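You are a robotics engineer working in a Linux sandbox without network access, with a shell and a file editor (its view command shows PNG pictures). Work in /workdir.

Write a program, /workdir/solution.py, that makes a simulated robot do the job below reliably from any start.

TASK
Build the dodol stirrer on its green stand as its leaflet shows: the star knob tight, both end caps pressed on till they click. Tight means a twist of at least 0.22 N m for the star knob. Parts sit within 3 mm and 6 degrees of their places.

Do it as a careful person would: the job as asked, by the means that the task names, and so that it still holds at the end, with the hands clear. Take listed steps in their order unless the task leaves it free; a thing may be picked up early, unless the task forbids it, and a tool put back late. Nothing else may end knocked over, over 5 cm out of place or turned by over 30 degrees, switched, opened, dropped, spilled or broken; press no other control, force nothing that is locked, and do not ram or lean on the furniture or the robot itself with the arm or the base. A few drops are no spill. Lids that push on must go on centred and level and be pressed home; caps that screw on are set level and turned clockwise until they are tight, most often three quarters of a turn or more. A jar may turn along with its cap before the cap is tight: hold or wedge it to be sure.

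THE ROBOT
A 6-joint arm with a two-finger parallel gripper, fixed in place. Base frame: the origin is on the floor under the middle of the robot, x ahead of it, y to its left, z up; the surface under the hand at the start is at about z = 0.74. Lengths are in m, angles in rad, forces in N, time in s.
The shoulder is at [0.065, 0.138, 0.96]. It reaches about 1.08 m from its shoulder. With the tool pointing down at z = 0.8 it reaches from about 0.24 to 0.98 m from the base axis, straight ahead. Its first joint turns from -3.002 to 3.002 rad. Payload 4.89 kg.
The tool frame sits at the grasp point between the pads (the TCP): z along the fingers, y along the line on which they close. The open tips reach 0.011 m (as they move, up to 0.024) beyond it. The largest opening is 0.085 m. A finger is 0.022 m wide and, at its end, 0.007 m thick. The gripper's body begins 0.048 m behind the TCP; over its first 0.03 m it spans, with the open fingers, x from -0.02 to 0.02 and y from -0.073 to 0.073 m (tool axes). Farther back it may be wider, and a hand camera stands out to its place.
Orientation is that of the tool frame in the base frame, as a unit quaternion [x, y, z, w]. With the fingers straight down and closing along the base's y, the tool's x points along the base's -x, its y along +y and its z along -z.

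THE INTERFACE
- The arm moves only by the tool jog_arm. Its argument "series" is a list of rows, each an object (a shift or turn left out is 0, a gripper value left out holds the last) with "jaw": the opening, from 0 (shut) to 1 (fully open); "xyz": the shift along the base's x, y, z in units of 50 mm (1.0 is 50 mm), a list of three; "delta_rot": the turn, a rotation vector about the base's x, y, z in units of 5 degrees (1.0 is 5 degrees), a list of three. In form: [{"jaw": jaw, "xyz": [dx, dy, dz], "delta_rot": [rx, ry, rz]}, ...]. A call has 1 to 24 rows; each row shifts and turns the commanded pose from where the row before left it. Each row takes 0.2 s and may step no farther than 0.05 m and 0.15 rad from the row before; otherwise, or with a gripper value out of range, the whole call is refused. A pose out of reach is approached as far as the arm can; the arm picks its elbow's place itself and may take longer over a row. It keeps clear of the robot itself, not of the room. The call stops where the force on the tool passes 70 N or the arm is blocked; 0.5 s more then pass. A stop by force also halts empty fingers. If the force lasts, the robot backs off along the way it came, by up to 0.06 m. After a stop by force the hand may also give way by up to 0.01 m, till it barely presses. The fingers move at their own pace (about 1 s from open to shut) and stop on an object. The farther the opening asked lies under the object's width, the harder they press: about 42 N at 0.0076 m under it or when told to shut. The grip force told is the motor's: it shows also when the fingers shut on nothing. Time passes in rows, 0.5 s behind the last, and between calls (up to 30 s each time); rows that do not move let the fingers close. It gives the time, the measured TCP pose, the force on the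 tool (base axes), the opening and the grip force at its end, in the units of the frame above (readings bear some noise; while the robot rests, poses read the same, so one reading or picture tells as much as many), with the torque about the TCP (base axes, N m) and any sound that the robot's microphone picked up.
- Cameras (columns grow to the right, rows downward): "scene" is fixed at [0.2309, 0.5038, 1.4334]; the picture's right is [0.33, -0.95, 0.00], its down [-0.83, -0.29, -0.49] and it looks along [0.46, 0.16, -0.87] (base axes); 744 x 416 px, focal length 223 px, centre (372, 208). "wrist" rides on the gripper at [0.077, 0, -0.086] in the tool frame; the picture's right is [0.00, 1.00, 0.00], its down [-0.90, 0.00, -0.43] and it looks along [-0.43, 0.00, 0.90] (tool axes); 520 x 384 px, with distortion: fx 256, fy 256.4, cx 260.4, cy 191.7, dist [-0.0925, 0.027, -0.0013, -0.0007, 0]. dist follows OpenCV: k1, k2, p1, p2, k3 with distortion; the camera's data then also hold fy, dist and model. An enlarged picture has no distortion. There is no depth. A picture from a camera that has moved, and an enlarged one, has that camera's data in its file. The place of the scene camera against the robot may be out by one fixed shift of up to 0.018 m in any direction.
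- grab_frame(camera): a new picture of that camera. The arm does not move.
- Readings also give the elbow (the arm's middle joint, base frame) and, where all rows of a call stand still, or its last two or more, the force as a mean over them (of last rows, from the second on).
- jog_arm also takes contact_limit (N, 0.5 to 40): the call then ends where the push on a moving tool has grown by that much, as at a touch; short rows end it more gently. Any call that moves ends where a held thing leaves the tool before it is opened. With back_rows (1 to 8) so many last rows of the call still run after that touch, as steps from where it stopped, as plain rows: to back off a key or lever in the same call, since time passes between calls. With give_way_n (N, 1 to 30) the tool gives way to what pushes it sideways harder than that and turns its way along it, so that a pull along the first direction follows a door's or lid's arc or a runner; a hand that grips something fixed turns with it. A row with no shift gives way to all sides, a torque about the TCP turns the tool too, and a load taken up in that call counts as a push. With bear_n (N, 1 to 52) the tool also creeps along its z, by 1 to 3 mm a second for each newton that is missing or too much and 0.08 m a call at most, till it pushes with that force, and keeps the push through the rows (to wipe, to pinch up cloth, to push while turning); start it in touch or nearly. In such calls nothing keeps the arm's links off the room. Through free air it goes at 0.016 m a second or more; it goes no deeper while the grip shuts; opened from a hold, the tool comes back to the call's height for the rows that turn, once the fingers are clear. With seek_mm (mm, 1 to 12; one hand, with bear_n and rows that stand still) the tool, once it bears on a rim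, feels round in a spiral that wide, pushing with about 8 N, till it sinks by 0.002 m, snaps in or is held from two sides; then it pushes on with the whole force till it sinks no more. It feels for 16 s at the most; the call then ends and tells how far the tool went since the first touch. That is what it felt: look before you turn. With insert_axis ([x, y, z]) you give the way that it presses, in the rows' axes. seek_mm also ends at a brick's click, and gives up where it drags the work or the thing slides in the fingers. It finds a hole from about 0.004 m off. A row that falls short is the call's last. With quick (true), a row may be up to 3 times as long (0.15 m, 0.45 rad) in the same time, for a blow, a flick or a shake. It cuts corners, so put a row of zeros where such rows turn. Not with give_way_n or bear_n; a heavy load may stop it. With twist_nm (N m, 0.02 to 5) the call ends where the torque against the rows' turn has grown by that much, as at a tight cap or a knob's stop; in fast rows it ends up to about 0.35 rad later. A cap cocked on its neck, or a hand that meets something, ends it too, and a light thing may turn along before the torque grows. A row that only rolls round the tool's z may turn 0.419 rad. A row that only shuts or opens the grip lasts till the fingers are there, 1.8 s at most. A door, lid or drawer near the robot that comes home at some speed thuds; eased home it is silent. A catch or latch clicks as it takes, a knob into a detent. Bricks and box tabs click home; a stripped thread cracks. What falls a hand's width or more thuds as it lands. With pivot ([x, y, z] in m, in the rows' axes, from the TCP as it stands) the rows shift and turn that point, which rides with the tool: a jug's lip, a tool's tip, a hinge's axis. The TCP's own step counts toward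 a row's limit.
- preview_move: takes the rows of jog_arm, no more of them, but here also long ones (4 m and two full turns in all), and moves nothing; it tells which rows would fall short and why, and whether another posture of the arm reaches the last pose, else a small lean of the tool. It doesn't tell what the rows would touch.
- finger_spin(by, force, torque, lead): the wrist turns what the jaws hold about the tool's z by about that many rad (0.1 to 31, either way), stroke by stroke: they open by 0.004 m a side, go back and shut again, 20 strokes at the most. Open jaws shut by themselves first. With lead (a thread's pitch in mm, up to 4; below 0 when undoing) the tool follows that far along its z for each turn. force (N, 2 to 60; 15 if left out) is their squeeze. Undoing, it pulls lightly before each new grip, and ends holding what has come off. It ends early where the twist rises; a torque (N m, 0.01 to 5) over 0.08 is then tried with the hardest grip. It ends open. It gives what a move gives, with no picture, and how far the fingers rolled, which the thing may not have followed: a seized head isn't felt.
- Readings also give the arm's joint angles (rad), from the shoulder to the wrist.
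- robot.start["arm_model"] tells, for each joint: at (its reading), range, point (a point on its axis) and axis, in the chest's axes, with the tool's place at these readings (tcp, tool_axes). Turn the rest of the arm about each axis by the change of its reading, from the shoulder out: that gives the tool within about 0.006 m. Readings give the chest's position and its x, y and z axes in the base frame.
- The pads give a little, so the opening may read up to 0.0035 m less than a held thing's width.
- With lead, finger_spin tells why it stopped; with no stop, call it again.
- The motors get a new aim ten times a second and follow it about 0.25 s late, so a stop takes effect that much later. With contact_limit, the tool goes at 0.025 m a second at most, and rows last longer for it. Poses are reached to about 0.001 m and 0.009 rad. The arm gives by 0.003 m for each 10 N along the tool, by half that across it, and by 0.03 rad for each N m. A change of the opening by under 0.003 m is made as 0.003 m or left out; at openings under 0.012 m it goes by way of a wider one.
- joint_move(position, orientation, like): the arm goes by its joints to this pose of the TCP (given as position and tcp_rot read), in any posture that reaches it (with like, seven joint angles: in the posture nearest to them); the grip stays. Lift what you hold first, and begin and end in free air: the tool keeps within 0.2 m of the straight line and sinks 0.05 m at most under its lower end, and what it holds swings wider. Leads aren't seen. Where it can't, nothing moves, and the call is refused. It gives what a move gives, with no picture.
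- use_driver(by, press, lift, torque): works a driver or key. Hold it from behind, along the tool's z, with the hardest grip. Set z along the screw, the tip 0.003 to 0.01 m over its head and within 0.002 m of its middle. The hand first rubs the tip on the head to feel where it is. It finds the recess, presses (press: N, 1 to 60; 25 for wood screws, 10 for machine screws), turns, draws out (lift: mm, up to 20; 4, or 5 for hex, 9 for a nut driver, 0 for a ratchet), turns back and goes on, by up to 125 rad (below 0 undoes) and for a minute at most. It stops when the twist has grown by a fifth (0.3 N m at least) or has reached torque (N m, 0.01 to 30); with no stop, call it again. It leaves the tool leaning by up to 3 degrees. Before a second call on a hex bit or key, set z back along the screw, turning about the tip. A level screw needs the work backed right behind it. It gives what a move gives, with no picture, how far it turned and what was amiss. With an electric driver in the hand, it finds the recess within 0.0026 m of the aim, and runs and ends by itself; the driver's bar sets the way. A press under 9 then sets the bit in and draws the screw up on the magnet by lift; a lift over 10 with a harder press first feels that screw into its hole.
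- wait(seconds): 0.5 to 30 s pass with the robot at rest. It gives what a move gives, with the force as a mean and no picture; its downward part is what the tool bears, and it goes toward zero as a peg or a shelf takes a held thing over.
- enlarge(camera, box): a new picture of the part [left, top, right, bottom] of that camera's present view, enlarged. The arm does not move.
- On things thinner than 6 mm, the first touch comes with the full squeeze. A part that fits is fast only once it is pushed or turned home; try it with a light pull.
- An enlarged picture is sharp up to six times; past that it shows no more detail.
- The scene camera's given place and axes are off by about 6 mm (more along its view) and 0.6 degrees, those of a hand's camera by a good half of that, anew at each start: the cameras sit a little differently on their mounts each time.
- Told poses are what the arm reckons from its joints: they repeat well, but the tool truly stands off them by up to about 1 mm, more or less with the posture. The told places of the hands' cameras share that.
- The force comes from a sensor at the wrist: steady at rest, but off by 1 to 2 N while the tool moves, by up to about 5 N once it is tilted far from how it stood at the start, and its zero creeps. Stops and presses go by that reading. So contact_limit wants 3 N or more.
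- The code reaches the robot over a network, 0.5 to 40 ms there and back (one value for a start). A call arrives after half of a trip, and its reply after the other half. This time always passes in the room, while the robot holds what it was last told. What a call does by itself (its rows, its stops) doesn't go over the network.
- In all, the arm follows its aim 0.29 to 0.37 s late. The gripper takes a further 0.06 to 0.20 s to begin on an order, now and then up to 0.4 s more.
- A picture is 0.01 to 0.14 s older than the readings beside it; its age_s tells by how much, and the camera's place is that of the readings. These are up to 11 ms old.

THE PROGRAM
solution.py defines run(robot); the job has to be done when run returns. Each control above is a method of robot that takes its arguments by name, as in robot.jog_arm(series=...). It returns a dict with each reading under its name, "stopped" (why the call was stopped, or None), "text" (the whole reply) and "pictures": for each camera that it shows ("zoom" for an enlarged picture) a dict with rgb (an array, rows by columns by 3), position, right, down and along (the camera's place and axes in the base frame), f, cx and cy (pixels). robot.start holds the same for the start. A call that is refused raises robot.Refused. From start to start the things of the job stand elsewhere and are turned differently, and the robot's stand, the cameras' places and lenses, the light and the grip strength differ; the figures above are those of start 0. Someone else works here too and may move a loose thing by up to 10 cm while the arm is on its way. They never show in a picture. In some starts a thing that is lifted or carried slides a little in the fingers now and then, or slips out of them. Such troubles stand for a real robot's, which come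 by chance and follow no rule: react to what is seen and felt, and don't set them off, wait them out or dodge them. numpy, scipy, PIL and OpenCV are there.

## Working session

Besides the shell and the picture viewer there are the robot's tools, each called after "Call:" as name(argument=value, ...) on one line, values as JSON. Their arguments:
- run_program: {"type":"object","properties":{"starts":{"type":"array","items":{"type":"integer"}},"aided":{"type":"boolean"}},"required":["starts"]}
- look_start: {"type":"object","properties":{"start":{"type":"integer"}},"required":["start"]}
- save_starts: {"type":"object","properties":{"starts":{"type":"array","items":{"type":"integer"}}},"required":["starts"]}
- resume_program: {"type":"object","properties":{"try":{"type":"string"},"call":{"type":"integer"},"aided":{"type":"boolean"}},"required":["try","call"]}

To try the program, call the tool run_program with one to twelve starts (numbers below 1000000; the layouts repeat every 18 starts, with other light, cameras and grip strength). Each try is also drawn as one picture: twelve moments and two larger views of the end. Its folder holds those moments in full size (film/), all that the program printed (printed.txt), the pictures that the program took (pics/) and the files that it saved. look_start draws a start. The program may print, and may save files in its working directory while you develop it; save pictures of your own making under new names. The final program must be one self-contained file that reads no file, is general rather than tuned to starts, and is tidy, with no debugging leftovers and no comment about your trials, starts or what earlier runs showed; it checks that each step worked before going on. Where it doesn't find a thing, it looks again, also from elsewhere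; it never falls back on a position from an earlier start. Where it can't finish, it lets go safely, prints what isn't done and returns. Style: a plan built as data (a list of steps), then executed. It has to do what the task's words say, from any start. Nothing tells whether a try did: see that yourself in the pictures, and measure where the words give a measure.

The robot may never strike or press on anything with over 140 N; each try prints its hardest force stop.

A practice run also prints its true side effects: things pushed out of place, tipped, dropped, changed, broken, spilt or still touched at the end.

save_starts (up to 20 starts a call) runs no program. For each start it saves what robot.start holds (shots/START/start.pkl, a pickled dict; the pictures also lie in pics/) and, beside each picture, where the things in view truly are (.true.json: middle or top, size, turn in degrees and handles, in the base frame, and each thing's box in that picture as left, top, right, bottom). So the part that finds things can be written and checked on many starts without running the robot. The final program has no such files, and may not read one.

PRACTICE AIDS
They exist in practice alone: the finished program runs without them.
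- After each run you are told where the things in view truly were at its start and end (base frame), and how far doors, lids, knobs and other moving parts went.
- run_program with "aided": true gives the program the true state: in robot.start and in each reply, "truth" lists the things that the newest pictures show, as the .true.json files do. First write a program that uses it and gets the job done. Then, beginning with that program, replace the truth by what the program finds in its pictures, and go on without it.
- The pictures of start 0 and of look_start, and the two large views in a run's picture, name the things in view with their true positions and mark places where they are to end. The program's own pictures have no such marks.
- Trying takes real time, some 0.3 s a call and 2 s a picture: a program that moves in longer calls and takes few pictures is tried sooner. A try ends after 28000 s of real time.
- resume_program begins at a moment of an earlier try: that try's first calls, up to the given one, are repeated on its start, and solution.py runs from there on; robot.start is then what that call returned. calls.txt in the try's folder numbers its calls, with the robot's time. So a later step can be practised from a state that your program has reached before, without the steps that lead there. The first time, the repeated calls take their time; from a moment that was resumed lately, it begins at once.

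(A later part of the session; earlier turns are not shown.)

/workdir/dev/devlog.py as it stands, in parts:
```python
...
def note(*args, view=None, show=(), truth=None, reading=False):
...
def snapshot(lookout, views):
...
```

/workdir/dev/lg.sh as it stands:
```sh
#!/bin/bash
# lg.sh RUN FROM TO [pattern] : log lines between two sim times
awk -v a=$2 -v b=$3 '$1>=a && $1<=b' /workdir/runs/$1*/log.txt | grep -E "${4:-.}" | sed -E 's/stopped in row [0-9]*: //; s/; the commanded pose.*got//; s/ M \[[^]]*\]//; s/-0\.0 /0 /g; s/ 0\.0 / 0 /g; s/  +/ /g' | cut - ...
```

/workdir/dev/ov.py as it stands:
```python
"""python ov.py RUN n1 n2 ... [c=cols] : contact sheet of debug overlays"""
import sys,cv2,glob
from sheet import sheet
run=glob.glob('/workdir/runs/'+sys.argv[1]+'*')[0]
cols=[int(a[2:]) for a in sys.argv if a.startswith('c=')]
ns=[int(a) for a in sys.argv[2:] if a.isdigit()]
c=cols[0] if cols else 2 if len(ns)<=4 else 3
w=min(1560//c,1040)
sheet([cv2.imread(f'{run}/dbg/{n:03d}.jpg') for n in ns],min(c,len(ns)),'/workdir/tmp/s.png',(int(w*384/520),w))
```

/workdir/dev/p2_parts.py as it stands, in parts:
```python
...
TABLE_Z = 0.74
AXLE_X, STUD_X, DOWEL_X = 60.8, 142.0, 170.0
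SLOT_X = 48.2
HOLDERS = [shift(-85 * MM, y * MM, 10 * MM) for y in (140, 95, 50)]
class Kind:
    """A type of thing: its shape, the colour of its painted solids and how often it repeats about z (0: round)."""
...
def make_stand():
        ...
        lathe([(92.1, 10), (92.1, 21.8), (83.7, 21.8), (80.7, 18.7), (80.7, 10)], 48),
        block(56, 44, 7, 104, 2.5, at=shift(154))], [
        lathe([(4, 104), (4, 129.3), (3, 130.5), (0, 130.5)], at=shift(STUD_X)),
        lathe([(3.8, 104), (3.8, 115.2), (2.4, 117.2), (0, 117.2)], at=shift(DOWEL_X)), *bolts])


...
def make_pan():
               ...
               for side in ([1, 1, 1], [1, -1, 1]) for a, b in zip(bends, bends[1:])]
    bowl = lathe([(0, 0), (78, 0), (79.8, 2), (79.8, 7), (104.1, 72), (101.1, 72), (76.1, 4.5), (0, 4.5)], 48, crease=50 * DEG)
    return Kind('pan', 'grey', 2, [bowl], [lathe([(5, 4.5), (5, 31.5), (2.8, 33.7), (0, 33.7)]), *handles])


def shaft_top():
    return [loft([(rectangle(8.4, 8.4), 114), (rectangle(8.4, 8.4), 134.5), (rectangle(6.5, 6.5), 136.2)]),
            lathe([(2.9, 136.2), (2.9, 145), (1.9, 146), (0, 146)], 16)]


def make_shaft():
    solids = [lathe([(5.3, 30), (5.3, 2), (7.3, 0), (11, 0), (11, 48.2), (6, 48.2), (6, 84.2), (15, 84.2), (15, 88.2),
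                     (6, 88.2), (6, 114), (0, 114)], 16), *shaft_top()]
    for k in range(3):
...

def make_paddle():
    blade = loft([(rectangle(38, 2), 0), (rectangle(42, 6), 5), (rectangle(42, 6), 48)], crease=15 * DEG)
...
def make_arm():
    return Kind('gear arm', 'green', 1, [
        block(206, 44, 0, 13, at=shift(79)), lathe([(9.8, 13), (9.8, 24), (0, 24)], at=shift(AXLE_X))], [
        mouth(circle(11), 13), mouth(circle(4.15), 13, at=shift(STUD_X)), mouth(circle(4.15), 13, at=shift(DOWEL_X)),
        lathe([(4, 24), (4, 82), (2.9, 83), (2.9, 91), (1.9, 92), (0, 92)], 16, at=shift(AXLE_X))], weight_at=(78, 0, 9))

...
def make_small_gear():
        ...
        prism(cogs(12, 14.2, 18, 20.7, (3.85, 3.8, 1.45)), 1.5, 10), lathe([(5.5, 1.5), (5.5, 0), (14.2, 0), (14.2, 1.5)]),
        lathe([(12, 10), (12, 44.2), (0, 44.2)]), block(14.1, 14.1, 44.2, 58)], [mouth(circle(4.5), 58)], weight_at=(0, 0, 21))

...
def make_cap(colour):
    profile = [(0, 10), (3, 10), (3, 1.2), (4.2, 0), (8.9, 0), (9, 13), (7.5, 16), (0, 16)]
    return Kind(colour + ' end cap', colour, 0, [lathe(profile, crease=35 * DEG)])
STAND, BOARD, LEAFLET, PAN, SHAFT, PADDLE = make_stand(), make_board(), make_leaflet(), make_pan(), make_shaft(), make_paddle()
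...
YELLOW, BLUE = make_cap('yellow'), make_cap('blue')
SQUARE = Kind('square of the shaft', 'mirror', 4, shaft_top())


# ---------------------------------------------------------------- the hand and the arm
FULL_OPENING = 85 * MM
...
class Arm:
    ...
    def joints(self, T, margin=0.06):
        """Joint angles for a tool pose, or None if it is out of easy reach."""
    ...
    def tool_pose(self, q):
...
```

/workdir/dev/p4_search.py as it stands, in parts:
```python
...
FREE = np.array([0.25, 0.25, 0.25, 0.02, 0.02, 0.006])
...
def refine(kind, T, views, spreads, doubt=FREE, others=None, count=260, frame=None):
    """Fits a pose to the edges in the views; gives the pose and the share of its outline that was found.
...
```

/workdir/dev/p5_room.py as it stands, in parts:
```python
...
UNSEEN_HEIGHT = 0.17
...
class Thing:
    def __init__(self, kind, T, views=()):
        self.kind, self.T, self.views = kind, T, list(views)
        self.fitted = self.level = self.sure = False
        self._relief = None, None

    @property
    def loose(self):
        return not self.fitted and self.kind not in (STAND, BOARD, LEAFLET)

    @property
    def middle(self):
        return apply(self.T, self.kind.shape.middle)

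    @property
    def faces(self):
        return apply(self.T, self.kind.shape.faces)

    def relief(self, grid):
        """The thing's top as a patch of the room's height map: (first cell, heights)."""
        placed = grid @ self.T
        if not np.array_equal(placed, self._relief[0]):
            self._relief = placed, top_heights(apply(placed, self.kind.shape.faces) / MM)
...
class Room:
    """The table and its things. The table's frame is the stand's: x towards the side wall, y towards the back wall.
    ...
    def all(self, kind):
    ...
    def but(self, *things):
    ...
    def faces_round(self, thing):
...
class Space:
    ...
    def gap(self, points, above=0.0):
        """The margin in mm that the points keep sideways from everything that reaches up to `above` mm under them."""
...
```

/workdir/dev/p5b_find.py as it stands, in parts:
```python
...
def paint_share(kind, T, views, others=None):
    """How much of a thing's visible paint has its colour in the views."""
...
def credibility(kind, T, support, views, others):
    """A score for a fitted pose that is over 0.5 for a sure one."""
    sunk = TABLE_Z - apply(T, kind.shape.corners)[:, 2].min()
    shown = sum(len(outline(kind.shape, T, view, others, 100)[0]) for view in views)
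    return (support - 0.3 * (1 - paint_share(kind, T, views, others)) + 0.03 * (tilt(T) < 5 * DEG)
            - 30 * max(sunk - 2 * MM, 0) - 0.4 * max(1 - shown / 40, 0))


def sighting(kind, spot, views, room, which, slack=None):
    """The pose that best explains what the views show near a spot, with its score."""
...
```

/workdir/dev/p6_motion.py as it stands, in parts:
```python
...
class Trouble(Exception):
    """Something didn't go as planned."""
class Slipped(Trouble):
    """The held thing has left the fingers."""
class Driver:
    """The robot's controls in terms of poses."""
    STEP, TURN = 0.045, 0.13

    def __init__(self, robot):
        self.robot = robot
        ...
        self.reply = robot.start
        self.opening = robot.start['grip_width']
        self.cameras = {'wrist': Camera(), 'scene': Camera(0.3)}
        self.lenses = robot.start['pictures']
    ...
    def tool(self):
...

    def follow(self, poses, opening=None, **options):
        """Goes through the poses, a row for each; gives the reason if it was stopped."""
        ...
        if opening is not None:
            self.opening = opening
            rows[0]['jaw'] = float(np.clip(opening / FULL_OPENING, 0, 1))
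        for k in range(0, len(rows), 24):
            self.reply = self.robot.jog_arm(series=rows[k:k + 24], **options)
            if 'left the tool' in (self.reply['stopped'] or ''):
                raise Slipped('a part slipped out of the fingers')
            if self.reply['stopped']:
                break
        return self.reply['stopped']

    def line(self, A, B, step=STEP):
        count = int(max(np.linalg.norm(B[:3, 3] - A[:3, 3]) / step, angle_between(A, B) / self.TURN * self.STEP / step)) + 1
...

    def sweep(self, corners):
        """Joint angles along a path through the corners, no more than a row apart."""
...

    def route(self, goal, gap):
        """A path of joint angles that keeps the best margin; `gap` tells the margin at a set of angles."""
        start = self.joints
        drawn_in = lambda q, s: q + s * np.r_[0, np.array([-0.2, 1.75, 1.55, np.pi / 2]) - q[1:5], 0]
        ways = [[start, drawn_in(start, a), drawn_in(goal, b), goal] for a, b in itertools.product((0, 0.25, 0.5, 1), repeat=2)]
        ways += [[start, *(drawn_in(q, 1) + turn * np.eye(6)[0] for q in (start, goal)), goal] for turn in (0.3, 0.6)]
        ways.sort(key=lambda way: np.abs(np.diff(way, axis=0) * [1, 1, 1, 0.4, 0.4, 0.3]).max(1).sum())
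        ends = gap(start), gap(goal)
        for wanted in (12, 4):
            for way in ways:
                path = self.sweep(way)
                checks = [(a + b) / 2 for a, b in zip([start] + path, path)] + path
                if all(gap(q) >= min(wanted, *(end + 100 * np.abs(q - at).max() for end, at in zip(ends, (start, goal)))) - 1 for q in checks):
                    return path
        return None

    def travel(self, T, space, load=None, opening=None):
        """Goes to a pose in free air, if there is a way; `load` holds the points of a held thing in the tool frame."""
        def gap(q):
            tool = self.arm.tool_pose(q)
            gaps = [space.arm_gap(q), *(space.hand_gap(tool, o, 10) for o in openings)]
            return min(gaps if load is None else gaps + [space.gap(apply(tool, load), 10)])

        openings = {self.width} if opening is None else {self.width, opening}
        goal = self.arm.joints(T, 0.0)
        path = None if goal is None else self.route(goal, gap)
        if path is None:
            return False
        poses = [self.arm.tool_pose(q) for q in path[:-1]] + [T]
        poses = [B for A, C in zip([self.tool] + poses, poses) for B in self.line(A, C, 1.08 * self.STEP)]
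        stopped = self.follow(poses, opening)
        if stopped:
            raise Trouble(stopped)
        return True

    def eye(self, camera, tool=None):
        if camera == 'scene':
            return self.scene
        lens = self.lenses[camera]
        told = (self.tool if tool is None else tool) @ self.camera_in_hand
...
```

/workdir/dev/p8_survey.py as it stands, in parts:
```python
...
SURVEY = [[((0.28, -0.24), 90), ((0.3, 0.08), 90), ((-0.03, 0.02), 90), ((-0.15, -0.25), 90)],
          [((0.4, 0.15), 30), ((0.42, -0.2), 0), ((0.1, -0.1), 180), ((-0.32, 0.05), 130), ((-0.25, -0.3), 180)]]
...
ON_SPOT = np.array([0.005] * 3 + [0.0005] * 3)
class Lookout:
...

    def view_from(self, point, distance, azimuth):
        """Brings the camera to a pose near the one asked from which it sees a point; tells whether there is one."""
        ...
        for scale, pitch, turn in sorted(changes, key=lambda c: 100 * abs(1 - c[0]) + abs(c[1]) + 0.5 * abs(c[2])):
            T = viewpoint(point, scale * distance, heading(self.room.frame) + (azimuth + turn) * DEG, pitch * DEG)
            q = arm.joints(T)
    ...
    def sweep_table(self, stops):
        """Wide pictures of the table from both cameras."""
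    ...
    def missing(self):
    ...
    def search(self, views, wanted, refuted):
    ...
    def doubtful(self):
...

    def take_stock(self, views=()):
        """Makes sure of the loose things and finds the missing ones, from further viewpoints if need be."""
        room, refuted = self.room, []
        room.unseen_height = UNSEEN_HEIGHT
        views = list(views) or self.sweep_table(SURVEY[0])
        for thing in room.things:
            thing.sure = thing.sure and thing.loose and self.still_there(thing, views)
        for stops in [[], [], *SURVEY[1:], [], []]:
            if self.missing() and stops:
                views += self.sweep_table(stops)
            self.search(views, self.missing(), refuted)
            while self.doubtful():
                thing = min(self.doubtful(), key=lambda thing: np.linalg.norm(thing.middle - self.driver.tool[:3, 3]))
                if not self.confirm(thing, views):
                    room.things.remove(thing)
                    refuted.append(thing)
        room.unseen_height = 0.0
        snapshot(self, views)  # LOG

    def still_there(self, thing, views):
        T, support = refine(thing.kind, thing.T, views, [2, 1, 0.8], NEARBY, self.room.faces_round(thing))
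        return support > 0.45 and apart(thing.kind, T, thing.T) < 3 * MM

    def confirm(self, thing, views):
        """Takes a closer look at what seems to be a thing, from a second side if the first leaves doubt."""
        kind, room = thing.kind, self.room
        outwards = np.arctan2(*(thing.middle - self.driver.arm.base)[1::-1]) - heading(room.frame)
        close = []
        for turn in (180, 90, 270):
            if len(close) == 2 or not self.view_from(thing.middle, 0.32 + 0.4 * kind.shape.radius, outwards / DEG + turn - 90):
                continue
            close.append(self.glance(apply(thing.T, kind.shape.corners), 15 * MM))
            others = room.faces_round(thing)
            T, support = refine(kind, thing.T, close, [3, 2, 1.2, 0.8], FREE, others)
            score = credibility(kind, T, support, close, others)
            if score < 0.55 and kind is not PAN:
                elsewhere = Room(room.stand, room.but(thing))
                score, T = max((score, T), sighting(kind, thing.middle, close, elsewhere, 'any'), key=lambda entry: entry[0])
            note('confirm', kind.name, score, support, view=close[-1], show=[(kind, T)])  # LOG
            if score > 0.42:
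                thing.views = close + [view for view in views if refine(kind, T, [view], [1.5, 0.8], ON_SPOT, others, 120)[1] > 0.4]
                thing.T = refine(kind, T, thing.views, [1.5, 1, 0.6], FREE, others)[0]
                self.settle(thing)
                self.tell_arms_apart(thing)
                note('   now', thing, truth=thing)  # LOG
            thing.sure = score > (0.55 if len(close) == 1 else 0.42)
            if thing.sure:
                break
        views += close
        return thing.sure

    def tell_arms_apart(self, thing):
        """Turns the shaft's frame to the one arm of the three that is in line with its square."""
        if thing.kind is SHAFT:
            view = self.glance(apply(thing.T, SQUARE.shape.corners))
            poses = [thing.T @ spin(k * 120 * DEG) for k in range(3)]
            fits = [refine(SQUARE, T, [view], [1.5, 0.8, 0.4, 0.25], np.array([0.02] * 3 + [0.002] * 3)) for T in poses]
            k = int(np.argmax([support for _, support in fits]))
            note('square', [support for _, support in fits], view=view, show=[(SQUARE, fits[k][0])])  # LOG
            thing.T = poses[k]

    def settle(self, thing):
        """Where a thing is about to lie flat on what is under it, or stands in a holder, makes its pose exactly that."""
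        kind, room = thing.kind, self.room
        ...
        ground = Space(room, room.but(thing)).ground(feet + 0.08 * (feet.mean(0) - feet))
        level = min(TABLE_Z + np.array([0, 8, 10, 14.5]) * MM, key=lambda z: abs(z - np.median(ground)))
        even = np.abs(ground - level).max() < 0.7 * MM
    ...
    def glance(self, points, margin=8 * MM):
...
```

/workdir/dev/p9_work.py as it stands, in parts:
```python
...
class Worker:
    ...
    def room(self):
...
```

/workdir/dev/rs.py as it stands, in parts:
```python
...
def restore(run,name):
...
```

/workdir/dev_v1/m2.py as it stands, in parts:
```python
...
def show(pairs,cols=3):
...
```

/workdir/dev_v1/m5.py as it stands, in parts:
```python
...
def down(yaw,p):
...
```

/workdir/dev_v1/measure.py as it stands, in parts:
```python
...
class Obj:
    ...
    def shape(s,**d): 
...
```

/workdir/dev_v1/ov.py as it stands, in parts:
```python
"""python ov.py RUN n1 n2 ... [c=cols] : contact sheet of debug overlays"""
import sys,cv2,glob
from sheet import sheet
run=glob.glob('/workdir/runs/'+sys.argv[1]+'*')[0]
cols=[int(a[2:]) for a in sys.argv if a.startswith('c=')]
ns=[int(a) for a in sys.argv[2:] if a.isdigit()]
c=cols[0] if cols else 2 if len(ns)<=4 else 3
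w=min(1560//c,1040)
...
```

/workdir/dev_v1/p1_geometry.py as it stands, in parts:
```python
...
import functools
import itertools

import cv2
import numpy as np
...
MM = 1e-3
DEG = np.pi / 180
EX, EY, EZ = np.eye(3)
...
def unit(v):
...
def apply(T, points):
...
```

View /workdir/tmp/s.png

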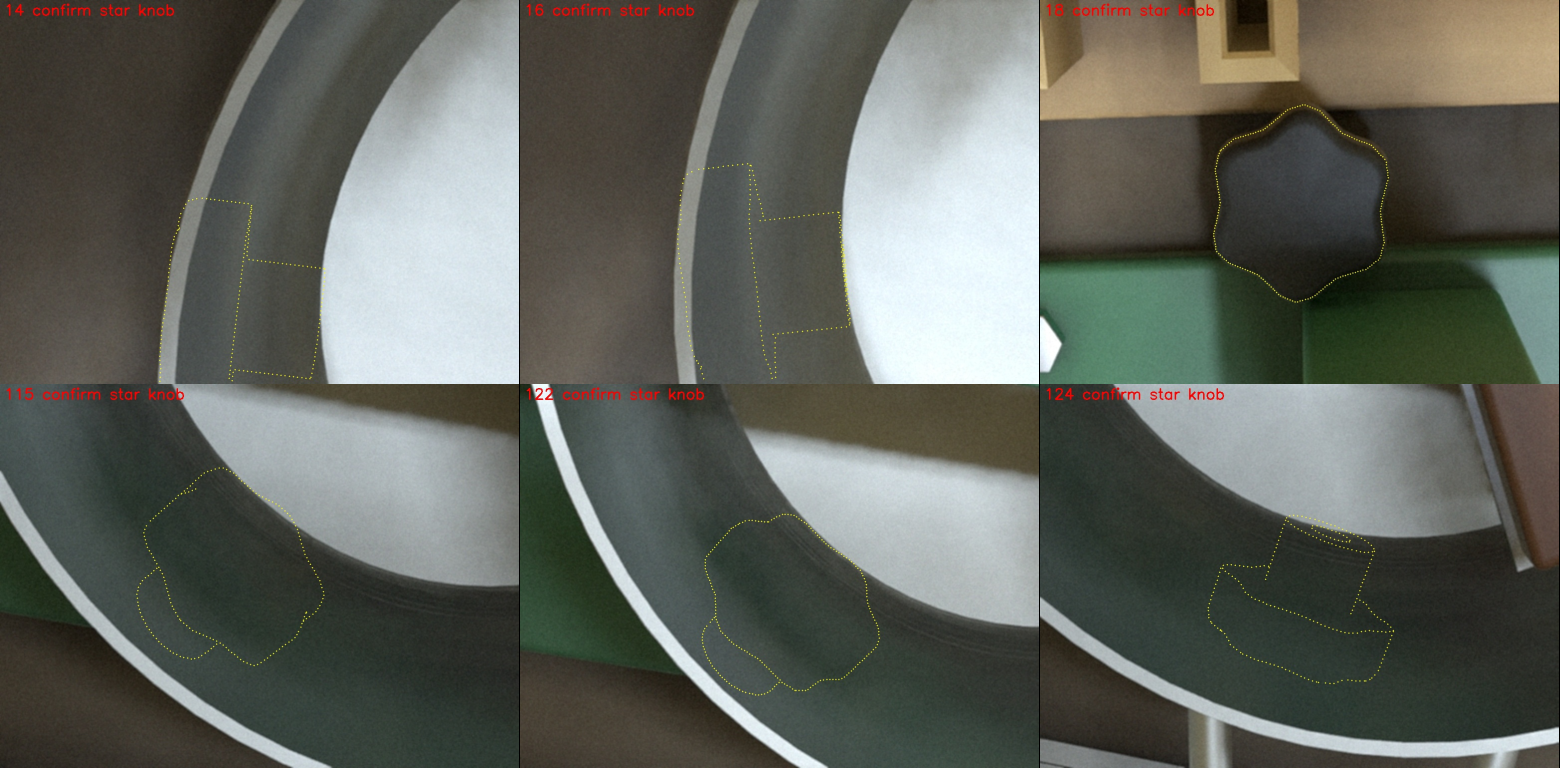

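```bash
cd /workdir/dev; rm -rf ../dev_v2; cp -r . ../dev_v2; python - <<'E'
import re
def sub(f,a,b,n=1):
    s=open(f).read(); assert s.count(a)>=1,(f,a); open(f,'w').write(s.replace(a,b))
f='p2_parts.py'
sub(f,'SLOT_X = 48.2','SLOT_X = 48.0'); sub(f,'= 60.8, 142.0','= 61.0, 142.0')
sub(f,"block(56, 44, 7, 104, 2.5, at=shift(154))","block(56, 44, 7, 105, 2.5, at=shift(154))")
sub(f,"lathe([(4, 104), (4, 129.3), (3, 130.5), (0, 130.5)]","lathe([(4, 105), (4, 130), (3, 131.2), (0, 131.2)]")
sub(f,"lathe([(3.8, 104), (3.8, 115.2), (2.4, 117.2), (0, 117.2)]","lathe([(3.8, 105), (3.8, 116), (2.4, 118), (0, 118)]")
sub(f,"(76.1, 4.5), (0, 4.5)]","(76.1, 5), (0, 5)]")
sub(f,"lathe([(5, 4.5), (5, 31.5), (2.8, 33.7), (0, 33.7)])","lathe([(5, 5), (5, 32), (2.8, 34.2), (0, 34.2)])")
sub(f,"""(rectangle(8.4, 8.4), 114), (rectangle(8.4, 8.4), 134.5), (rectangle(6.5, 6.5), 136.2)]),
            lathe([(2.9, 136.2),""","""(rectangle(8.4, 8.4), 115), (rectangle(8.4, 8.4), 135.2), (rectangle(6.5, 6.5), 137)]),
            lathe([(2.9, 137),""")
sub(f,"""(11, 48.2), (6, 48.2), (6, 84.2), (15, 84.2), (15, 88.2),
                     (6, 88.2), (6, 114), (0, 114)]""","""(11, 50), (6, 50), (6, 86), (15, 86), (15, 89.8),
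                     (6, 89.8), (6, 115), (0, 115)]""")
s=open(f).read(); a=s.index('def make_shaft'); b=s.index('def make_paddle')
s=s[:a]+s[a:b].replace('42.2','44').replace('48.2','50')+s[b:]; open(f,'w').write(s)
sub(f,"block(206, 44, 0, 13, at=shift(79)), lathe([(9.8, 13), (9.8, 24), (0, 24)]","block(206, 44, 0, 13.4, at=shift(79)), lathe([(9.8, 13.4), (9.8, 24.8), (0, 24.8)]")
sub(f,"mouth(circle(11), 13), mouth(circle(4.15), 13, at=shift(STUD_X)), mouth(circle(4.15), 13, at=shift(DOWEL_X))","mouth(circle(11), 13.4), mouth(circle(4.15), 13.4, at=shift(STUD_X)), mouth(circle(4.15), 13.4, at=shift(DOWEL_X))")
sub(f,"lathe([(4, 24), (4, 82),","lathe([(4, 24.8), (4, 82),")
sub(f,"(12, 44.2), (0, 44.2)]), block(14.1, 14.1, 44.2, 58)","(12, 44), (0, 44)]), block(14.1, 14.1, 44, 58)")
sub('p8_survey.py',"[0, 8, 10, 14.5]","[0, 8, 10, 15]")
f='p5b_find.py'
sub(f,'''    shown = sum(len(outline(kind.shape, T, view, others, 100)[0]) for view in views)
    return (support - 0.3 * (1 - paint_share(kind, T, views, others)) + 0.03 * (tilt(T) < 5 * DEG)
            - 30 * max(sunk - 2 * MM, 0) - 0.4 * max(1 - shown / 40, 0))
''','''    shown, bare = (np.array([len(outline(kind.shape, T, view, faces, 100)[0]) for view in views]) for faces in (others, None))
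    return (support - 0.3 * (1 - paint_share(kind, T, views, others)) + 0.03 * (tilt(T) < 5 * DEG) - 30 * max(sunk - 2 * MM, 0)
            - 0.4 * max(1 - shown.sum() / 40, 0) - 0.8 * max(0.65 - shown.sum() / (bare.sum() + 1), 0))
''')
E
cat > m11.py <<'E'
from rs import *
import re
out=[]
for run in ['012_start40','012_start44','012_start56','012_start41']:
    for l in open(glob.glob('/workdir/runs/'+run+'*')[0]+'/log.txt'):
        if re.search('confirm ',l):
            n=int(l.split('#')[-1]); w=restore(run,n); k,T=w.show[0]; v=w.view
            th=min(w.room.all(k),key=lambda t:np.linalg.norm(t.middle-apply(T,k.shape.middle))); o=w.room.faces_round(th)
            a,b=(len(outline(k.shape,T,v,f,100)[0]) for f in (o,None))
            if a<0.85*b: out.append('%s#%d %s %s %.2f'%(run[-2:],n,k.name,l.split()[-3],a/b))
print(' | '.join(out))
E
python m11.py
```

```text
40#14 star knob 0.41 0.50 | 40#15 star knob 0.25 0.13 | 40#16 star knob 0.5 0.50 | 40#17 star knob 0.35 0.20 | 40#113 star knob 0.12 0.00 | 40#114 star knob 0.38 0.68 | 40#115 star knob 0.44 0.12 | 40#117 star knob 0.41 0.69 | 40#118 star knob 0.5 0.14 | 40#121 star knob 0.4 0.71 | 40#122 star knob 0.41 0.03 | 40#123 star knob 0.4 0.32 | 40#124 star knob 0.46 0.17
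```

```bash
cd /workdir/dev; ./lg.sh 012_start44 0 3000 'blue|TROUBLE' | head -24
```

```text
 25 found blue end cap 0.74 <59.6 122.2 8.8 h65.9 t89.6> level
 64 confirm blue end cap 0.57 0.68 #3
 83 pick blue end cap 1.7 w 18.0 slant 45.0 to <-180.0 -290.0 0 h90.0 t0.0> False
 88 observe blue end cap 0.38 0.2 6.5 #16
 88 TROUBLE pan the blue end cap is not where it was seen
 90 found blue end cap 0.86 <59.3 106.7 8.8 h-115.9 t89.6> level
 90 found blue end cap 0.41 <603.3 -399.9 10.4 h88.6 t50.1>
 90 stock 17 missing [pan blue end cap] mount [-0.15 -0.022 -0.021] [-2.0 0.63 2.7] walls 577.5 350.5
 181 TROUBLE pan the pan is not to be found
 183 found blue end cap 0.86 <59.3 106.7 8.8 h-116.0 t89.6> level
 183 stock 26 missing [pan large gear small gear blue end cap paddle shaft] mount [-0.15 -0.022 -0.021] [-2.0 0.63 2.7] walls 577.5 350.5
 183 TROUBLE pan the pan is not to be found
 281 found blue end cap 0.72 <59.7 122.1 8.9 h66.2 t89.6> level
 297 confirm blue end cap 0.83 0.86 #28
 305 pick blue end cap 3.9 w 18.0 slant 52.5 to <-180.0 -290.0 0 h90.0 t0.0> False
 309 observe blue end cap 0.78 0.75 7.3 #35
 309 pick blue end cap 3.5 w 18.0 slant 30.0 to <-180.0 -290.0 0 h90.0 t0.0> False
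 311 observe blue end cap 0.76 0.7 0.89 #36
 312 observe blue end cap 0.71 0.65 3.6 #37
 312 TROUBLE pan the blue end cap has moved
 314 pick blue end cap 4.5 w 18.0 slant 52.5 to <-216.0 -278.0 0 h90.0 t0.0> False
 401 observe blue end cap 0.78 0.74 6.1 #39
 401 pick blue end cap 3.5 w 18.0 slant 30.0 to <-216.0 -278.0 0 h90.0 t0.0> False
 402 observe blue end cap 0.76 0.7 1.2 #40
```

```bash
cd /workdir/dev; python ov.py 012_start44 3 16 28 35 36 37; python - <<'E'
import cv2
im=cv2.imread('/workdir/tmp/s.png'); cv2.imwrite('/workdir/tmp/s.png',cv2.resize(im,None,fx=0.8,fy=0.8,interpolation=cv2.INTER_AREA))
E
```

```text
(no output)
```

View /workdir/tmp/s.png

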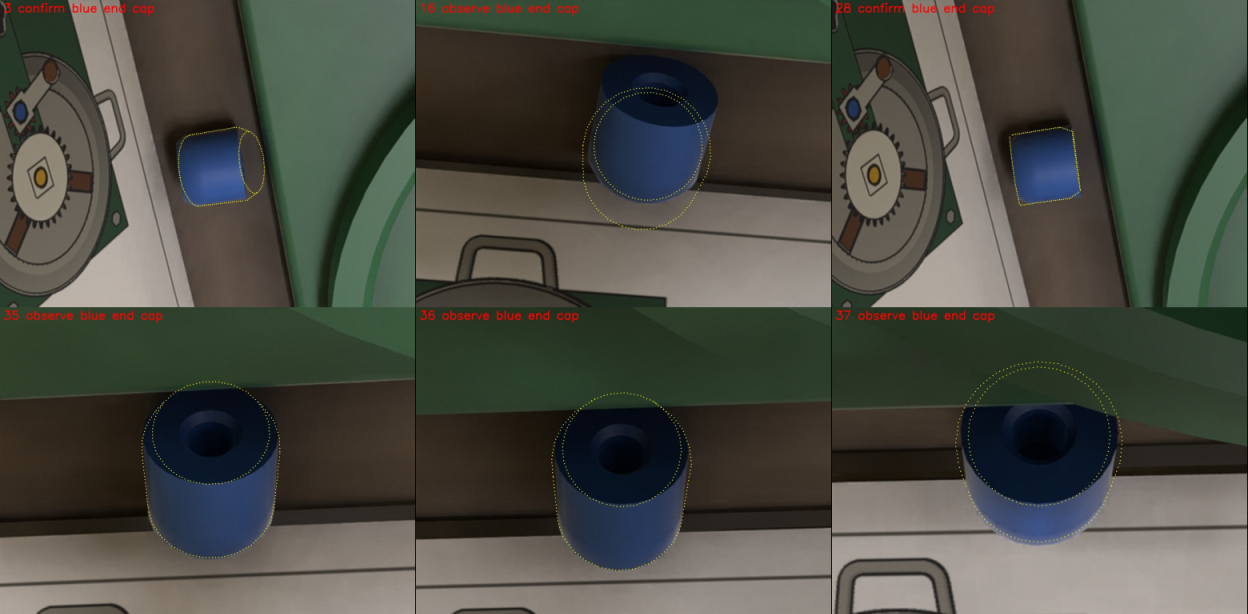

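```bash
cd /workdir/dev; for s in 42 43; do echo == $s; ./lg.sh 012_start$s 0 3000 'lower|work|seek|pick (brass|gear arm|large|crank|blue|yellow|paddle sh)|press|SOUND' | awk '/pick/{p=($3!="paddle"||$4=="shaft"); if(p)printf "\n%s %s: ",$3,$4; next} p{$1=""; printf "%s;",$0}' | sed -E 's/ (True|None)//g; s/ w [0-9.]*//g; s/SOUND[^;]*heard//g' | cut -c1-420; done
```

```text
== 42

paddle shaft:  lower [0.93 0.48 2.1] F [-0.6 -0.3 -2.5]; work 8 [1.3 0 1.6] F [-0.8 -0.5 5.4]; work 8 [0.93 0.48 1.6] F [-1.4 -0.9 5.5]; work 20 [1.5 0.45 1.5] F [-2.4 -1.4 16.6]; lower False [0.71 -0.21 6.5] F [-0.7 0.3 1.8]; lower [0.45 0.39 2.4] F [-0.8 -0.2 0.3]; work 8 [0.88 0.38 2.1] F [-1.8 -0.8 7.6]; work 8 [1.1 0.55 2.0] F [0.4 -1.4 6.2]; work 20 [2.1 0.46 0.1] F [-2.1 -1.5 20.7]; lower False [0.87 -0.49 6.7
gear arm:  lower False [0.79 0.25 0.67] F [-0.7 0.6 3.8]; lower [-0.3 0.39 9.3] F [0.4 0.3 0.2];
brass bush:  lower [-0.11 0.22 13.6] F [-0.3 0.5 -1.3]; work 8 [-0.23 0.31 1.7] F [-5.6 0.4 6.5]; work 8 [0 -0.45 1.5] F [-3.9 -1.1 7.0]; work 20 [0.76 -1.2 0.64] F [-6.1 -3.2 19.4];
large gear:  lower [-0.06 -0.24 1.7] F [0.0 0.5 1.0]; work 8 [0.36 -0.25 1.7] F [-1.0 0.1 7.2]; work 8 [0.42 -0.23 1.7] F [-0.6 0.4 6.5]; work 20 [0.5 0 1.7] F [-1.8 -0.7 19.6]; work 35 [0.67 -0.14 1.2] F [-3.8 0.5 35.4]; lower False [-0.52 -0.12 2.0] F [-4.5 -2.2 9.6]; work 8 [-0.61 -0.013 1.9] F [-4.9 -1.7 7.0]; work 8 [-0.61 0 1.9] F [-4.3 -1.9 6.7]; work 20 [0.58 -0.24 -0.023] F [-2.9 -1.3 19.0];
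crank 0.9:  lower False [-0.34 0.02 1.8] F [-2.1 0.3 7.3]; work 8 [-0.22 0.35 1.8] F [-2.0 0.1 7.9]; work 8 [-0.017 0.45 1.8] F [-2.4 0 8.6]; work 20 [0.085 0.35 1.8] F [-4.4 0.5 19.6]; work 35 [0.5 0.13 0.28] F [-7.2 0.5 33.8];
yellow end:  lower [0.26 0.33 2.3] F [0.1 -0.3 1.1]; press 15 2.1 F [-0.2 -0.4 15.2]; ': 'snap'}; press 30 -0.83 F [-0.8 -1.5 27.9]; press 48 -1.5 F [-5.0 -2.1 48.3];
blue end:  lower [-0.55 0.17 8.4] F [0.6 -0.2 0.4]; press 15 3.2 F [-6.6 -0.3 14.3]; ': 'snap'}; press 30 -0.49 F [-3.6 0.3 26.7]; ': 'pop'}; press 48 -2.4 F [-5.9 0.9 47.2]; ': 'snap'};
== 43

gear arm:  lower False [-0.24 1.0 0.12] F [0.3 0.8 0.2]; lower False [0.028 0.49 0.65] F [-1.5 -0.9 5.6];
yellow end:  lower False [0.04 0.44 1.3] F [1.7 -0.1 1.4]; lower False [-0.12 0.047 1.0] F [-3.1 0.1 1.0];
paddle shaft:  lower False [-0.41 -0.17 1.2] F [0.8 1.1 5.6]; lower False [0.23 -0.85 5.6] F [0.2 0 0.5]; lower [-0.67 -0.19 2.4] F [0.5 0.8 1.2]; work 8 [-0.69 0.081 2.2] F [1.8 -1.1 5.9]; work 8 [-0.25 0.42 2.1] F [1.8 -1.3 8.0]; work 20 [1.6 -0.6 0.19] F [2.2 -4.0 19.5]; lower False [-0.061 0.56 0.37] F [0.3 2.1 4.1]; lower False [-0.41 0.039 7.2] F [0.7 -0.4 0.6]; lower False [1.1 0.93 2.4] F [-0.4 0 7.3]; work 8
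gear arm:  lower [-0.063 0.19 11.2] F [-0.2 0.5 -2.9]; work 8 [0.63 0.84 10.5] F [-1.6 -3.0 6.6]; work 8 [0.48 0.83 9.9] F [-1.6 -0.9 6.1]; work 20 [0.82 1.0 9.6] F [-2.3 -0.3 16.5]; work 35 [1.3 1.4 8.4] F [-6.1 -3.4 30.4];
gear arm:  lower [-0.18 0.08 1.9] F [-0.7 -0.6 -1.7]; work 8 [-0.12 0.48 1.7] F [-0.5 -1.4 5.6]; work 8 [-0.3 0.75 1.3] F [-1.1 -1.3 4.7]; lower False [0.34 -0.035 0.15] F [-0.5 -1.1 4.8]; lower [0.76 0.21 9.7] F [0.6 0 1.2];
brass bush:  lower [0.68 1.1 2.0] F [0.6 -0.2 1.0]; work 8 [0.74 1.1 1.9] F [0.0 -1.0 6.7]; work 8 [0.34 1.4 1.8] F [-0.2 -0.4 6.6]; work 20 [0.83 1.0 0.58] F [-3.7 -2.8 20.4];
large gear:  lower [-0.63 0.16 2.2] F [0.4 -0.4 0.6]; work 8 [-0.59 0.48 2.2] F [-2.5 0.1 6.5]; work 8 [-0.76 0.29 2.2] F [-2.6 -0.2 5.8]; work 20 [-0.6 0.86 2.2] F [-3.6 -2.2 20.0]; work 35 [-0.32 1.0 1.7] F [-3.6 -2.6 34.9];
large gear:  lower [-0.19 -0.057 2.5] F [0.3 -0.2 0.8]; work 8 [-0.16 0.072 2.4] F [-2.5 -0.8 8.4]; work 8 [-0.35 0.13 2.4] F [-3.0 -0.4 8.6]; work 20 [-0.49 0.31 2.4] F [-2.7 -2.5 19.1]; work 35 [-0.17 0.74 2.1] F [-5.4 -5.2 35.1]; lower False [-0.28 0.46 3.2] F [-4.5 -1.1 11.3]; work 8 [-0.39 0.65 3.2] F [-2.7 -0.3 7.1]; work 8 [-0.39 0.74 3.1] F [-3.3 -0.6 7.4]; work 20 [-0.3 0.84 2.7] F [-5.8 -2.5 18.7]; work 35 
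crank 1.0:  lower [-0.1 0.62 2.2] F [0.0 0.4 0.8]; work 8 [-0.11 0.56 2.2] F [1.5 -0.7 5.9]; work 8 [0.11 0.85 2.2] F [0.4 1.4 5.8]; work 20 [0.28 0.82 2.1] F [0.9 0 17.9]; work 35 [0.66 1.1 0.22] F [-0.6 -1.1 34.4];
crank 1.4:  lower [-0.11 0.44 2.3] F [0.7 0.1 1.1]; work 8 [0.22 0.46 2.2] F [-0.6 -0.5 8.4]; work 8 [0.25 0.32 2.2] F [0.1 -1.0 7.9]; work 20 [0.72 0.3 2.1] F [-0.8 -2.5 19.1]; work 35 [0.97 0.73 -0.13] F [-2.6 -5.1 33.0];
yellow end:  lower [0.45 0.068 3.5] F [0.0 -0.2 1.0]; press 15 3.3 F [-1.2 -0.9 15.8]; ': 'snap'}; press 30 0.086 F [-2.2 -1.0 27.9]; press 48 -0.21 F [-5.0 -3.7 48.1];
blue end:  lower [-0.052 -0.53 3.7] F [1.0 0.4 1.3]; press 15 3.4 F [-3.7 -1.4 16.2]; ': 'snap'}; press 30 -0.16 F [-4.0 -4.0 28.4]; press 48 -0.26 F [-8.1 -5.3 47.8];
```

```bash
cd /workdir/dev; cat > edit.py <<'E'
def sub(f,a,b):
    s=open(f).read(); assert s.count(a)==1,(f,s.count(a),a); open(f,'w').write(s.replace(a,b))
def cut(f,a,b,new):
    """replaces from the start of a up to the start of b"""
    s=open(f).read(); assert s.count(a)==1,(f,s.count(a),a); i=s.index(a); j=s.index(b,i+1) if b else len(s); open(f,'w').write(s[:i]+new+s[j:])
E
python - <<'E'
from edit import *
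f='p2_parts.py'
sub(f,"(8.9, 0), (9, 13), (7.5, 16), (0, 16)]","(8.9, 0), (9, 13), (8.6, 14.5), (7.5, 15.6), (6, 16), (0, 16)]")
sub(f,"SQUARE = Kind('square of the shaft', 'mirror', 4, shaft_top())\n","""SQUARE = Kind('square of the shaft', 'mirror', 4, shaft_top())
CAP_HOLE = Kind('hole of a cap', 'mirror', 0, [Solid([(circle(3), 3), (circle(3), 1.2), (circle(4.2), 0), (circle(4.3), 0)])])
""")

f='p6_motion.py'
sub(f,"""        self.opening = robot.start['grip_width']
""","""        self.sounds = []
""")
sub(f,'''    def follow(self, poses, opening=None, **options):''','''    @property
    def force(self):
        return np.array(self.reply.get('mean force', self.reply['wrist_force']))

    def call(self, control, **arguments):
        """Uses a control that moves the robot; gives the reason if it was stopped."""
        try:
            self.reply = getattr(self.robot, control)(**arguments)
        except self.robot.Refused as refusal:
            raise Trouble(f'the robot refused a move ({refusal})')
        self.sounds += re.findall(r'\\w+', str(self.reply.get('heard', '')))
        if 'left the tool' in (self.reply['stopped'] or ''):
            raise Slipped('a part slipped in the fingers')
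        return self.reply['stopped']

    def follow(self, poses, opening=None, **options):''')
cut(f,"            self.opening = opening\n","    def line(","""            rows[0]['jaw'] = float(np.clip(opening / FULL_OPENING, 0, 1))
        for k in range(0, len(rows), 24):
            stopped = self.call('jog_arm', series=rows[k:k + 24], **options)
            if stopped:
                return stopped
        return None

""")
sub(f,'''    def sweep(self, corners):''','''    def feel(self, by=np.zeros(3)):
        """Shifts the hand's aim a little and gives the force at rest there."""
        self.follow([moved(self.tool, by)] * 4)
        return self.force

    def bear(self, poses, push):
        """Goes through the poses while pushing straight down."""
        return self.follow(poses, bear_n=push, insert_axis=[0, 0, -1])

    def relax(self, free):
        """Yields to the force on the tool till it reads as it did in free air."""
        push = self.force - free
        for _ in range(3):
            if np.linalg.norm(push) < 2:
                break
            axes = self.tool[:3, :3]
            push = self.feel(0.85 * axes @ (self.GIVE * (push @ axes))) - free

    def sweep(self, corners):''')
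sub(f,"    STEP, TURN = 0.045, 0.13\n","    STEP, TURN = 0.045, 0.13\n    GIVE = np.array([0.15, 0.15, 0.3]) * MM     # for each newton along the tool's axes\n")
cut(f,"    def route(self, goal, gap):","    def travel(",'''    def route(self, goal, gap):
        """A path of joint angles that keeps the best margin; `gap` tells the margin at a set of angles.

        It may begin and end with a rise, and in between it may draw the arm in and swing it aside.
        """
        start = self.joints
        raised = lambda q: [q] + [high for high in (self.arm.joints(moved(self.arm.tool_pose(q), rise * EZ), 0.0) for rise in (0.08, 0.17))
                                  if high is not None]
        drawn_in = lambda q, s: q + s * np.r_[0, np.array([-0.2, 1.75, 1.55, np.pi / 2]) - q[1:5], 0]
        ways = []
        for A, B in itertools.product(raised(start), raised(goal)):
            ways += [[start, A, drawn_in(A, a), drawn_in(B, b), B, goal] for a, b in itertools.product((0, 0.3, 1), repeat=2)]
            ways += [[start, A, *(drawn_in(q, 1) + turn * np.eye(6)[0] for q in (A, B)), B, goal] for turn in (0.3, 0.6)]
        ways.sort(key=lambda way: np.abs(np.diff(way, axis=0) * [1, 1, 1, 0.4, 0.4, 0.3]).max(1).sum())
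        gap_at = functools.cache(lambda q: gap(np.array(q)))

        @functools.cache
        def least(a, b, ends):
            """The smallest margin on a leg; near the given ends, which may be tight themselves, less counts as enough."""
            path = self.sweep([np.array(a), np.array(b)])
            checks = path + [(p + q) / 2 for p, q in zip([np.array(a)] + path, path)]
            margin = 12
            for q in checks[::-1]:
                there = gap_at(tuple(q))
                if there < min(gap_at(end) + slope * np.abs(q - end).max() for end, slope in ends) - 1:
                    margin = min(margin, there)
                if margin < 3:
                    break
            return margin

        for wanted in (11, 3):
            for way in ways:
                q = [tuple(corner) for corner in way]
                ends = [((q[0], 0),), *[((q[1], 100), (q[4], 100))] * 3, ((q[5], 0),)]
                if all(least(a, b, near) >= wanted for a, b, near in zip(q, q[1:], ends)):
                    return self.sweep(way)
        return None

''')
sub('p1_geometry.py',"import itertools\n","import itertools\nimport re\n")

f='p5_room.py'
sub(f,"        self.fitted = self.level = self.sure = False\n","        self.fitted = self.level = self.sure = False\n        self.score, self.mishaps = 0.0, 0\n")

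f='p8_survey.py'
sub(f,"def view_from(self, point, distance, azimuth):","def view_from(self, point, distance, azimuth, slant=0):")
sub(f,"(azimuth + turn) * DEG, pitch * DEG)","(azimuth + turn) * DEG, (slant + pitch) * DEG)")
cut(f,"    def take_stock(","    def still_there",'''    def take_stock(self, views=()):
        """Makes sure of the loose things and finds the missing ones, from further viewpoints if need be."""
        room, refuted = self.room, []
        room.unseen_height = UNSEEN_HEIGHT
        views = list(views) or self.sweep_table(SURVEY[0])
        for thing in room.things:
            thing.sure = thing.sure and thing.loose and self.still_there(thing, views)
        for stops in [[], [], *SURVEY[1:], [], []]:
            if self.missing() and stops:
                views += self.sweep_table(stops)
            self.search(views, self.missing(), refuted)
            while self.doubtful():
                thing = min(self.doubtful(), key=lambda thing: np.linalg.norm(thing.middle - self.driver.tool[:3, 3]))
                if not self.confirm(thing, views):
                    room.things.remove(thing)
                    refuted.append(thing)
        for thing in sorted(refuted, key=lambda thing: -thing.score):
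            alone = all(np.linalg.norm(other.middle - thing.middle) > 8 * MM for other in room.all(thing.kind))
            if thing.score > 0.42 and alone and thing.kind in dict(self.missing()):
                room.things.append(thing)
        room.unseen_height = 0.0
        snapshot(self, views)  # LOG

''')
cut(f,"    def confirm(","    def tell_arms_apart",'''    def confirm(self, thing, views):
        """Takes a closer look at what seems to be a thing, from a second side if the first leaves doubt."""
        kind, room = thing.kind, self.room
        outwards = np.arctan2(*(thing.middle - self.driver.arm.base)[1::-1]) - heading(room.frame)
        close, thing.score = [], 0.45
        for turn in (90, 0, 180):
            if len(close) == 2 or not self.view_from(thing.middle, 0.32 + 0.4 * kind.shape.radius, outwards / DEG + turn):
                continue
            close.append(self.glance(apply(thing.T, kind.shape.corners), 15 * MM))
            others = room.faces_round(thing)
            T, support = refine(kind, thing.T, close, [3, 2, 1.2, 0.8], FREE, others)
            score = credibility(kind, T, support, close, others)
            for which in ('resting', 'any') if kind is not PAN else ():
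                if score < 0.65:
                    elsewhere = Room(room.stand, room.but(thing))
                    score, T = max((score, T), sighting(kind, thing.middle, close, elsewhere, which), key=lambda entry: entry[0])
            note('confirm', kind.name, score, support, view=close[-1], show=[(kind, T)])  # LOG
            thing.score = score - 0.08 * thing.mishaps
            if score > 0.42:
                thing.views = close + [view for view in views if refine(kind, T, [view], [1.5, 0.8], ON_SPOT, others, 120)[1] > 0.4]
                thing.T = refine(kind, T, thing.views, [1.5, 1, 0.6], FREE, others)[0]
                self.settle(thing)
                self.tell_arms_apart(thing)
            thing.sure = thing.score > (0.65 if len(close) == 1 else 0.55)
            if thing.sure or score < 0.2:
                break
        if close and thing.score > 0.42:
            self.tell_ends_apart(thing, close[-1])
            note('   now', thing, truth=thing)  # LOG
        views += close
        return thing.sure

    def tell_ends_apart(self, thing, view):
        """Looks at one end of a cap and turns its frame over if need be: only its underside has a hole."""
        if thing.kind not in (YELLOW, BLUE):
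            return
        T, others = thing.T, self.room.faces_round(thing)
        along = (np.arctan2(T[1, 2], T[0, 2]) - heading(self.room.frame)) / DEG
        for azimuth in (None, along, along + 180):
            if azimuth is not None:
                if not self.view_from(thing.middle, 0.32, azimuth, 24):
                    continue
                view = self.glance(apply(T, thing.kind.shape.corners))
            facing = T[:3, 2] @ unit(view.camera[:3, 3] - thing.middle)
            ends = [T, turned(T, np.pi * T[:3, 0], thing.middle)]
            hole_shown, top_shown = ends if facing < 0 else ends[::-1]
            if abs(facing) > 0.4 and len(outline(CAP_HOLE.shape, hole_shown, view, others)[0]) > 0.6 * len(outline(CAP_HOLE.shape, hole_shown, view)[0]):
                support = refine(CAP_HOLE, hole_shown, [view], [1, 0.6, 0.4], 2 * ON_SPOT, others)[1]
                note('hole', support, facing, view=view, show=[(CAP_HOLE, hole_shown)])  # LOG
                thing.views = thing.views + [view]
                thing.T = refine(thing.kind, hole_shown if support > 0.25 else top_shown, thing.views, [1.5, 1, 0.6], FREE, others)[0]
                self.settle(thing)
                return

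''')
E
cat > m12.py <<'E'
from rs import *
import re
for run in ['012_start44','012_start40','012_start56','012_start43']:
    out=[]
    for l in open(glob.glob('/workdir/runs/'+run+'*')[0]+'/log.txt'):
        if re.search('(confirm|observe) (blue|yellow)',l):
            n=int(l.split('#')[-1]); w=restore(run,n); k,T=w.show[0]; v=w.view; mid=apply(T,k.shape.middle)
            facing=T[:3,2]@unit(v.camera[:3,3]-mid); H=T if facing<0 else turned(T,np.pi*T[:3,0],mid)
            out.append('%d %s t%d f%.1f s%.2f'%(n,k.name[0],tilt(T)/DEG,facing,refine(CAP_HOLE,H,[v],[1,0.6,0.4],2*ON_SPOT)[1]))
    print(run,' | '.join(out))
E
python m12.py
```

```text
012_start44 3 b t69 f0.4 s0.19 | 12 y t1 f1.0 s0.01 | 16 b t50 f1.0 s0.11 | 28 b t91 f0.0 s0.53 | 35 b t77 f0.8 s0.54 | 36 b t76 f0.9 s0.46 | 37 b t78 f1.0 s0.58 | 39 b t77 f0.8 s0.56 | 40 b t76 f0.9 s0.50 | 41 b t78 f1.0 s0.61
012_start40 8 y t1 f1.0 s0.07 | 9 b t0 f1.0 s0.02
012_start56 1 b t1 f1.0 s0.01 | 13 y t0 f1.0 s0.01 | 22 b t0 f0.9 s0.03 | 23 b t0 f0.9 s0.04 | 27 b t0 f0.9 s0.05
012_start43 2 y t85 f0.0 s0.60 | 13 b t0 f1.0 s0.01 | 28 y t87 f0.8 s0.15 | 29 y t87 f0.9 s0.14 | 33 y t0 f1.0 s0.01 | 221 y t0 f0.9 s0.03 | 222 y t0 f0.9 s0.05 | 230 b t0 f0.9 s0.02 | 231 b t0 f0.9 s0.05
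```

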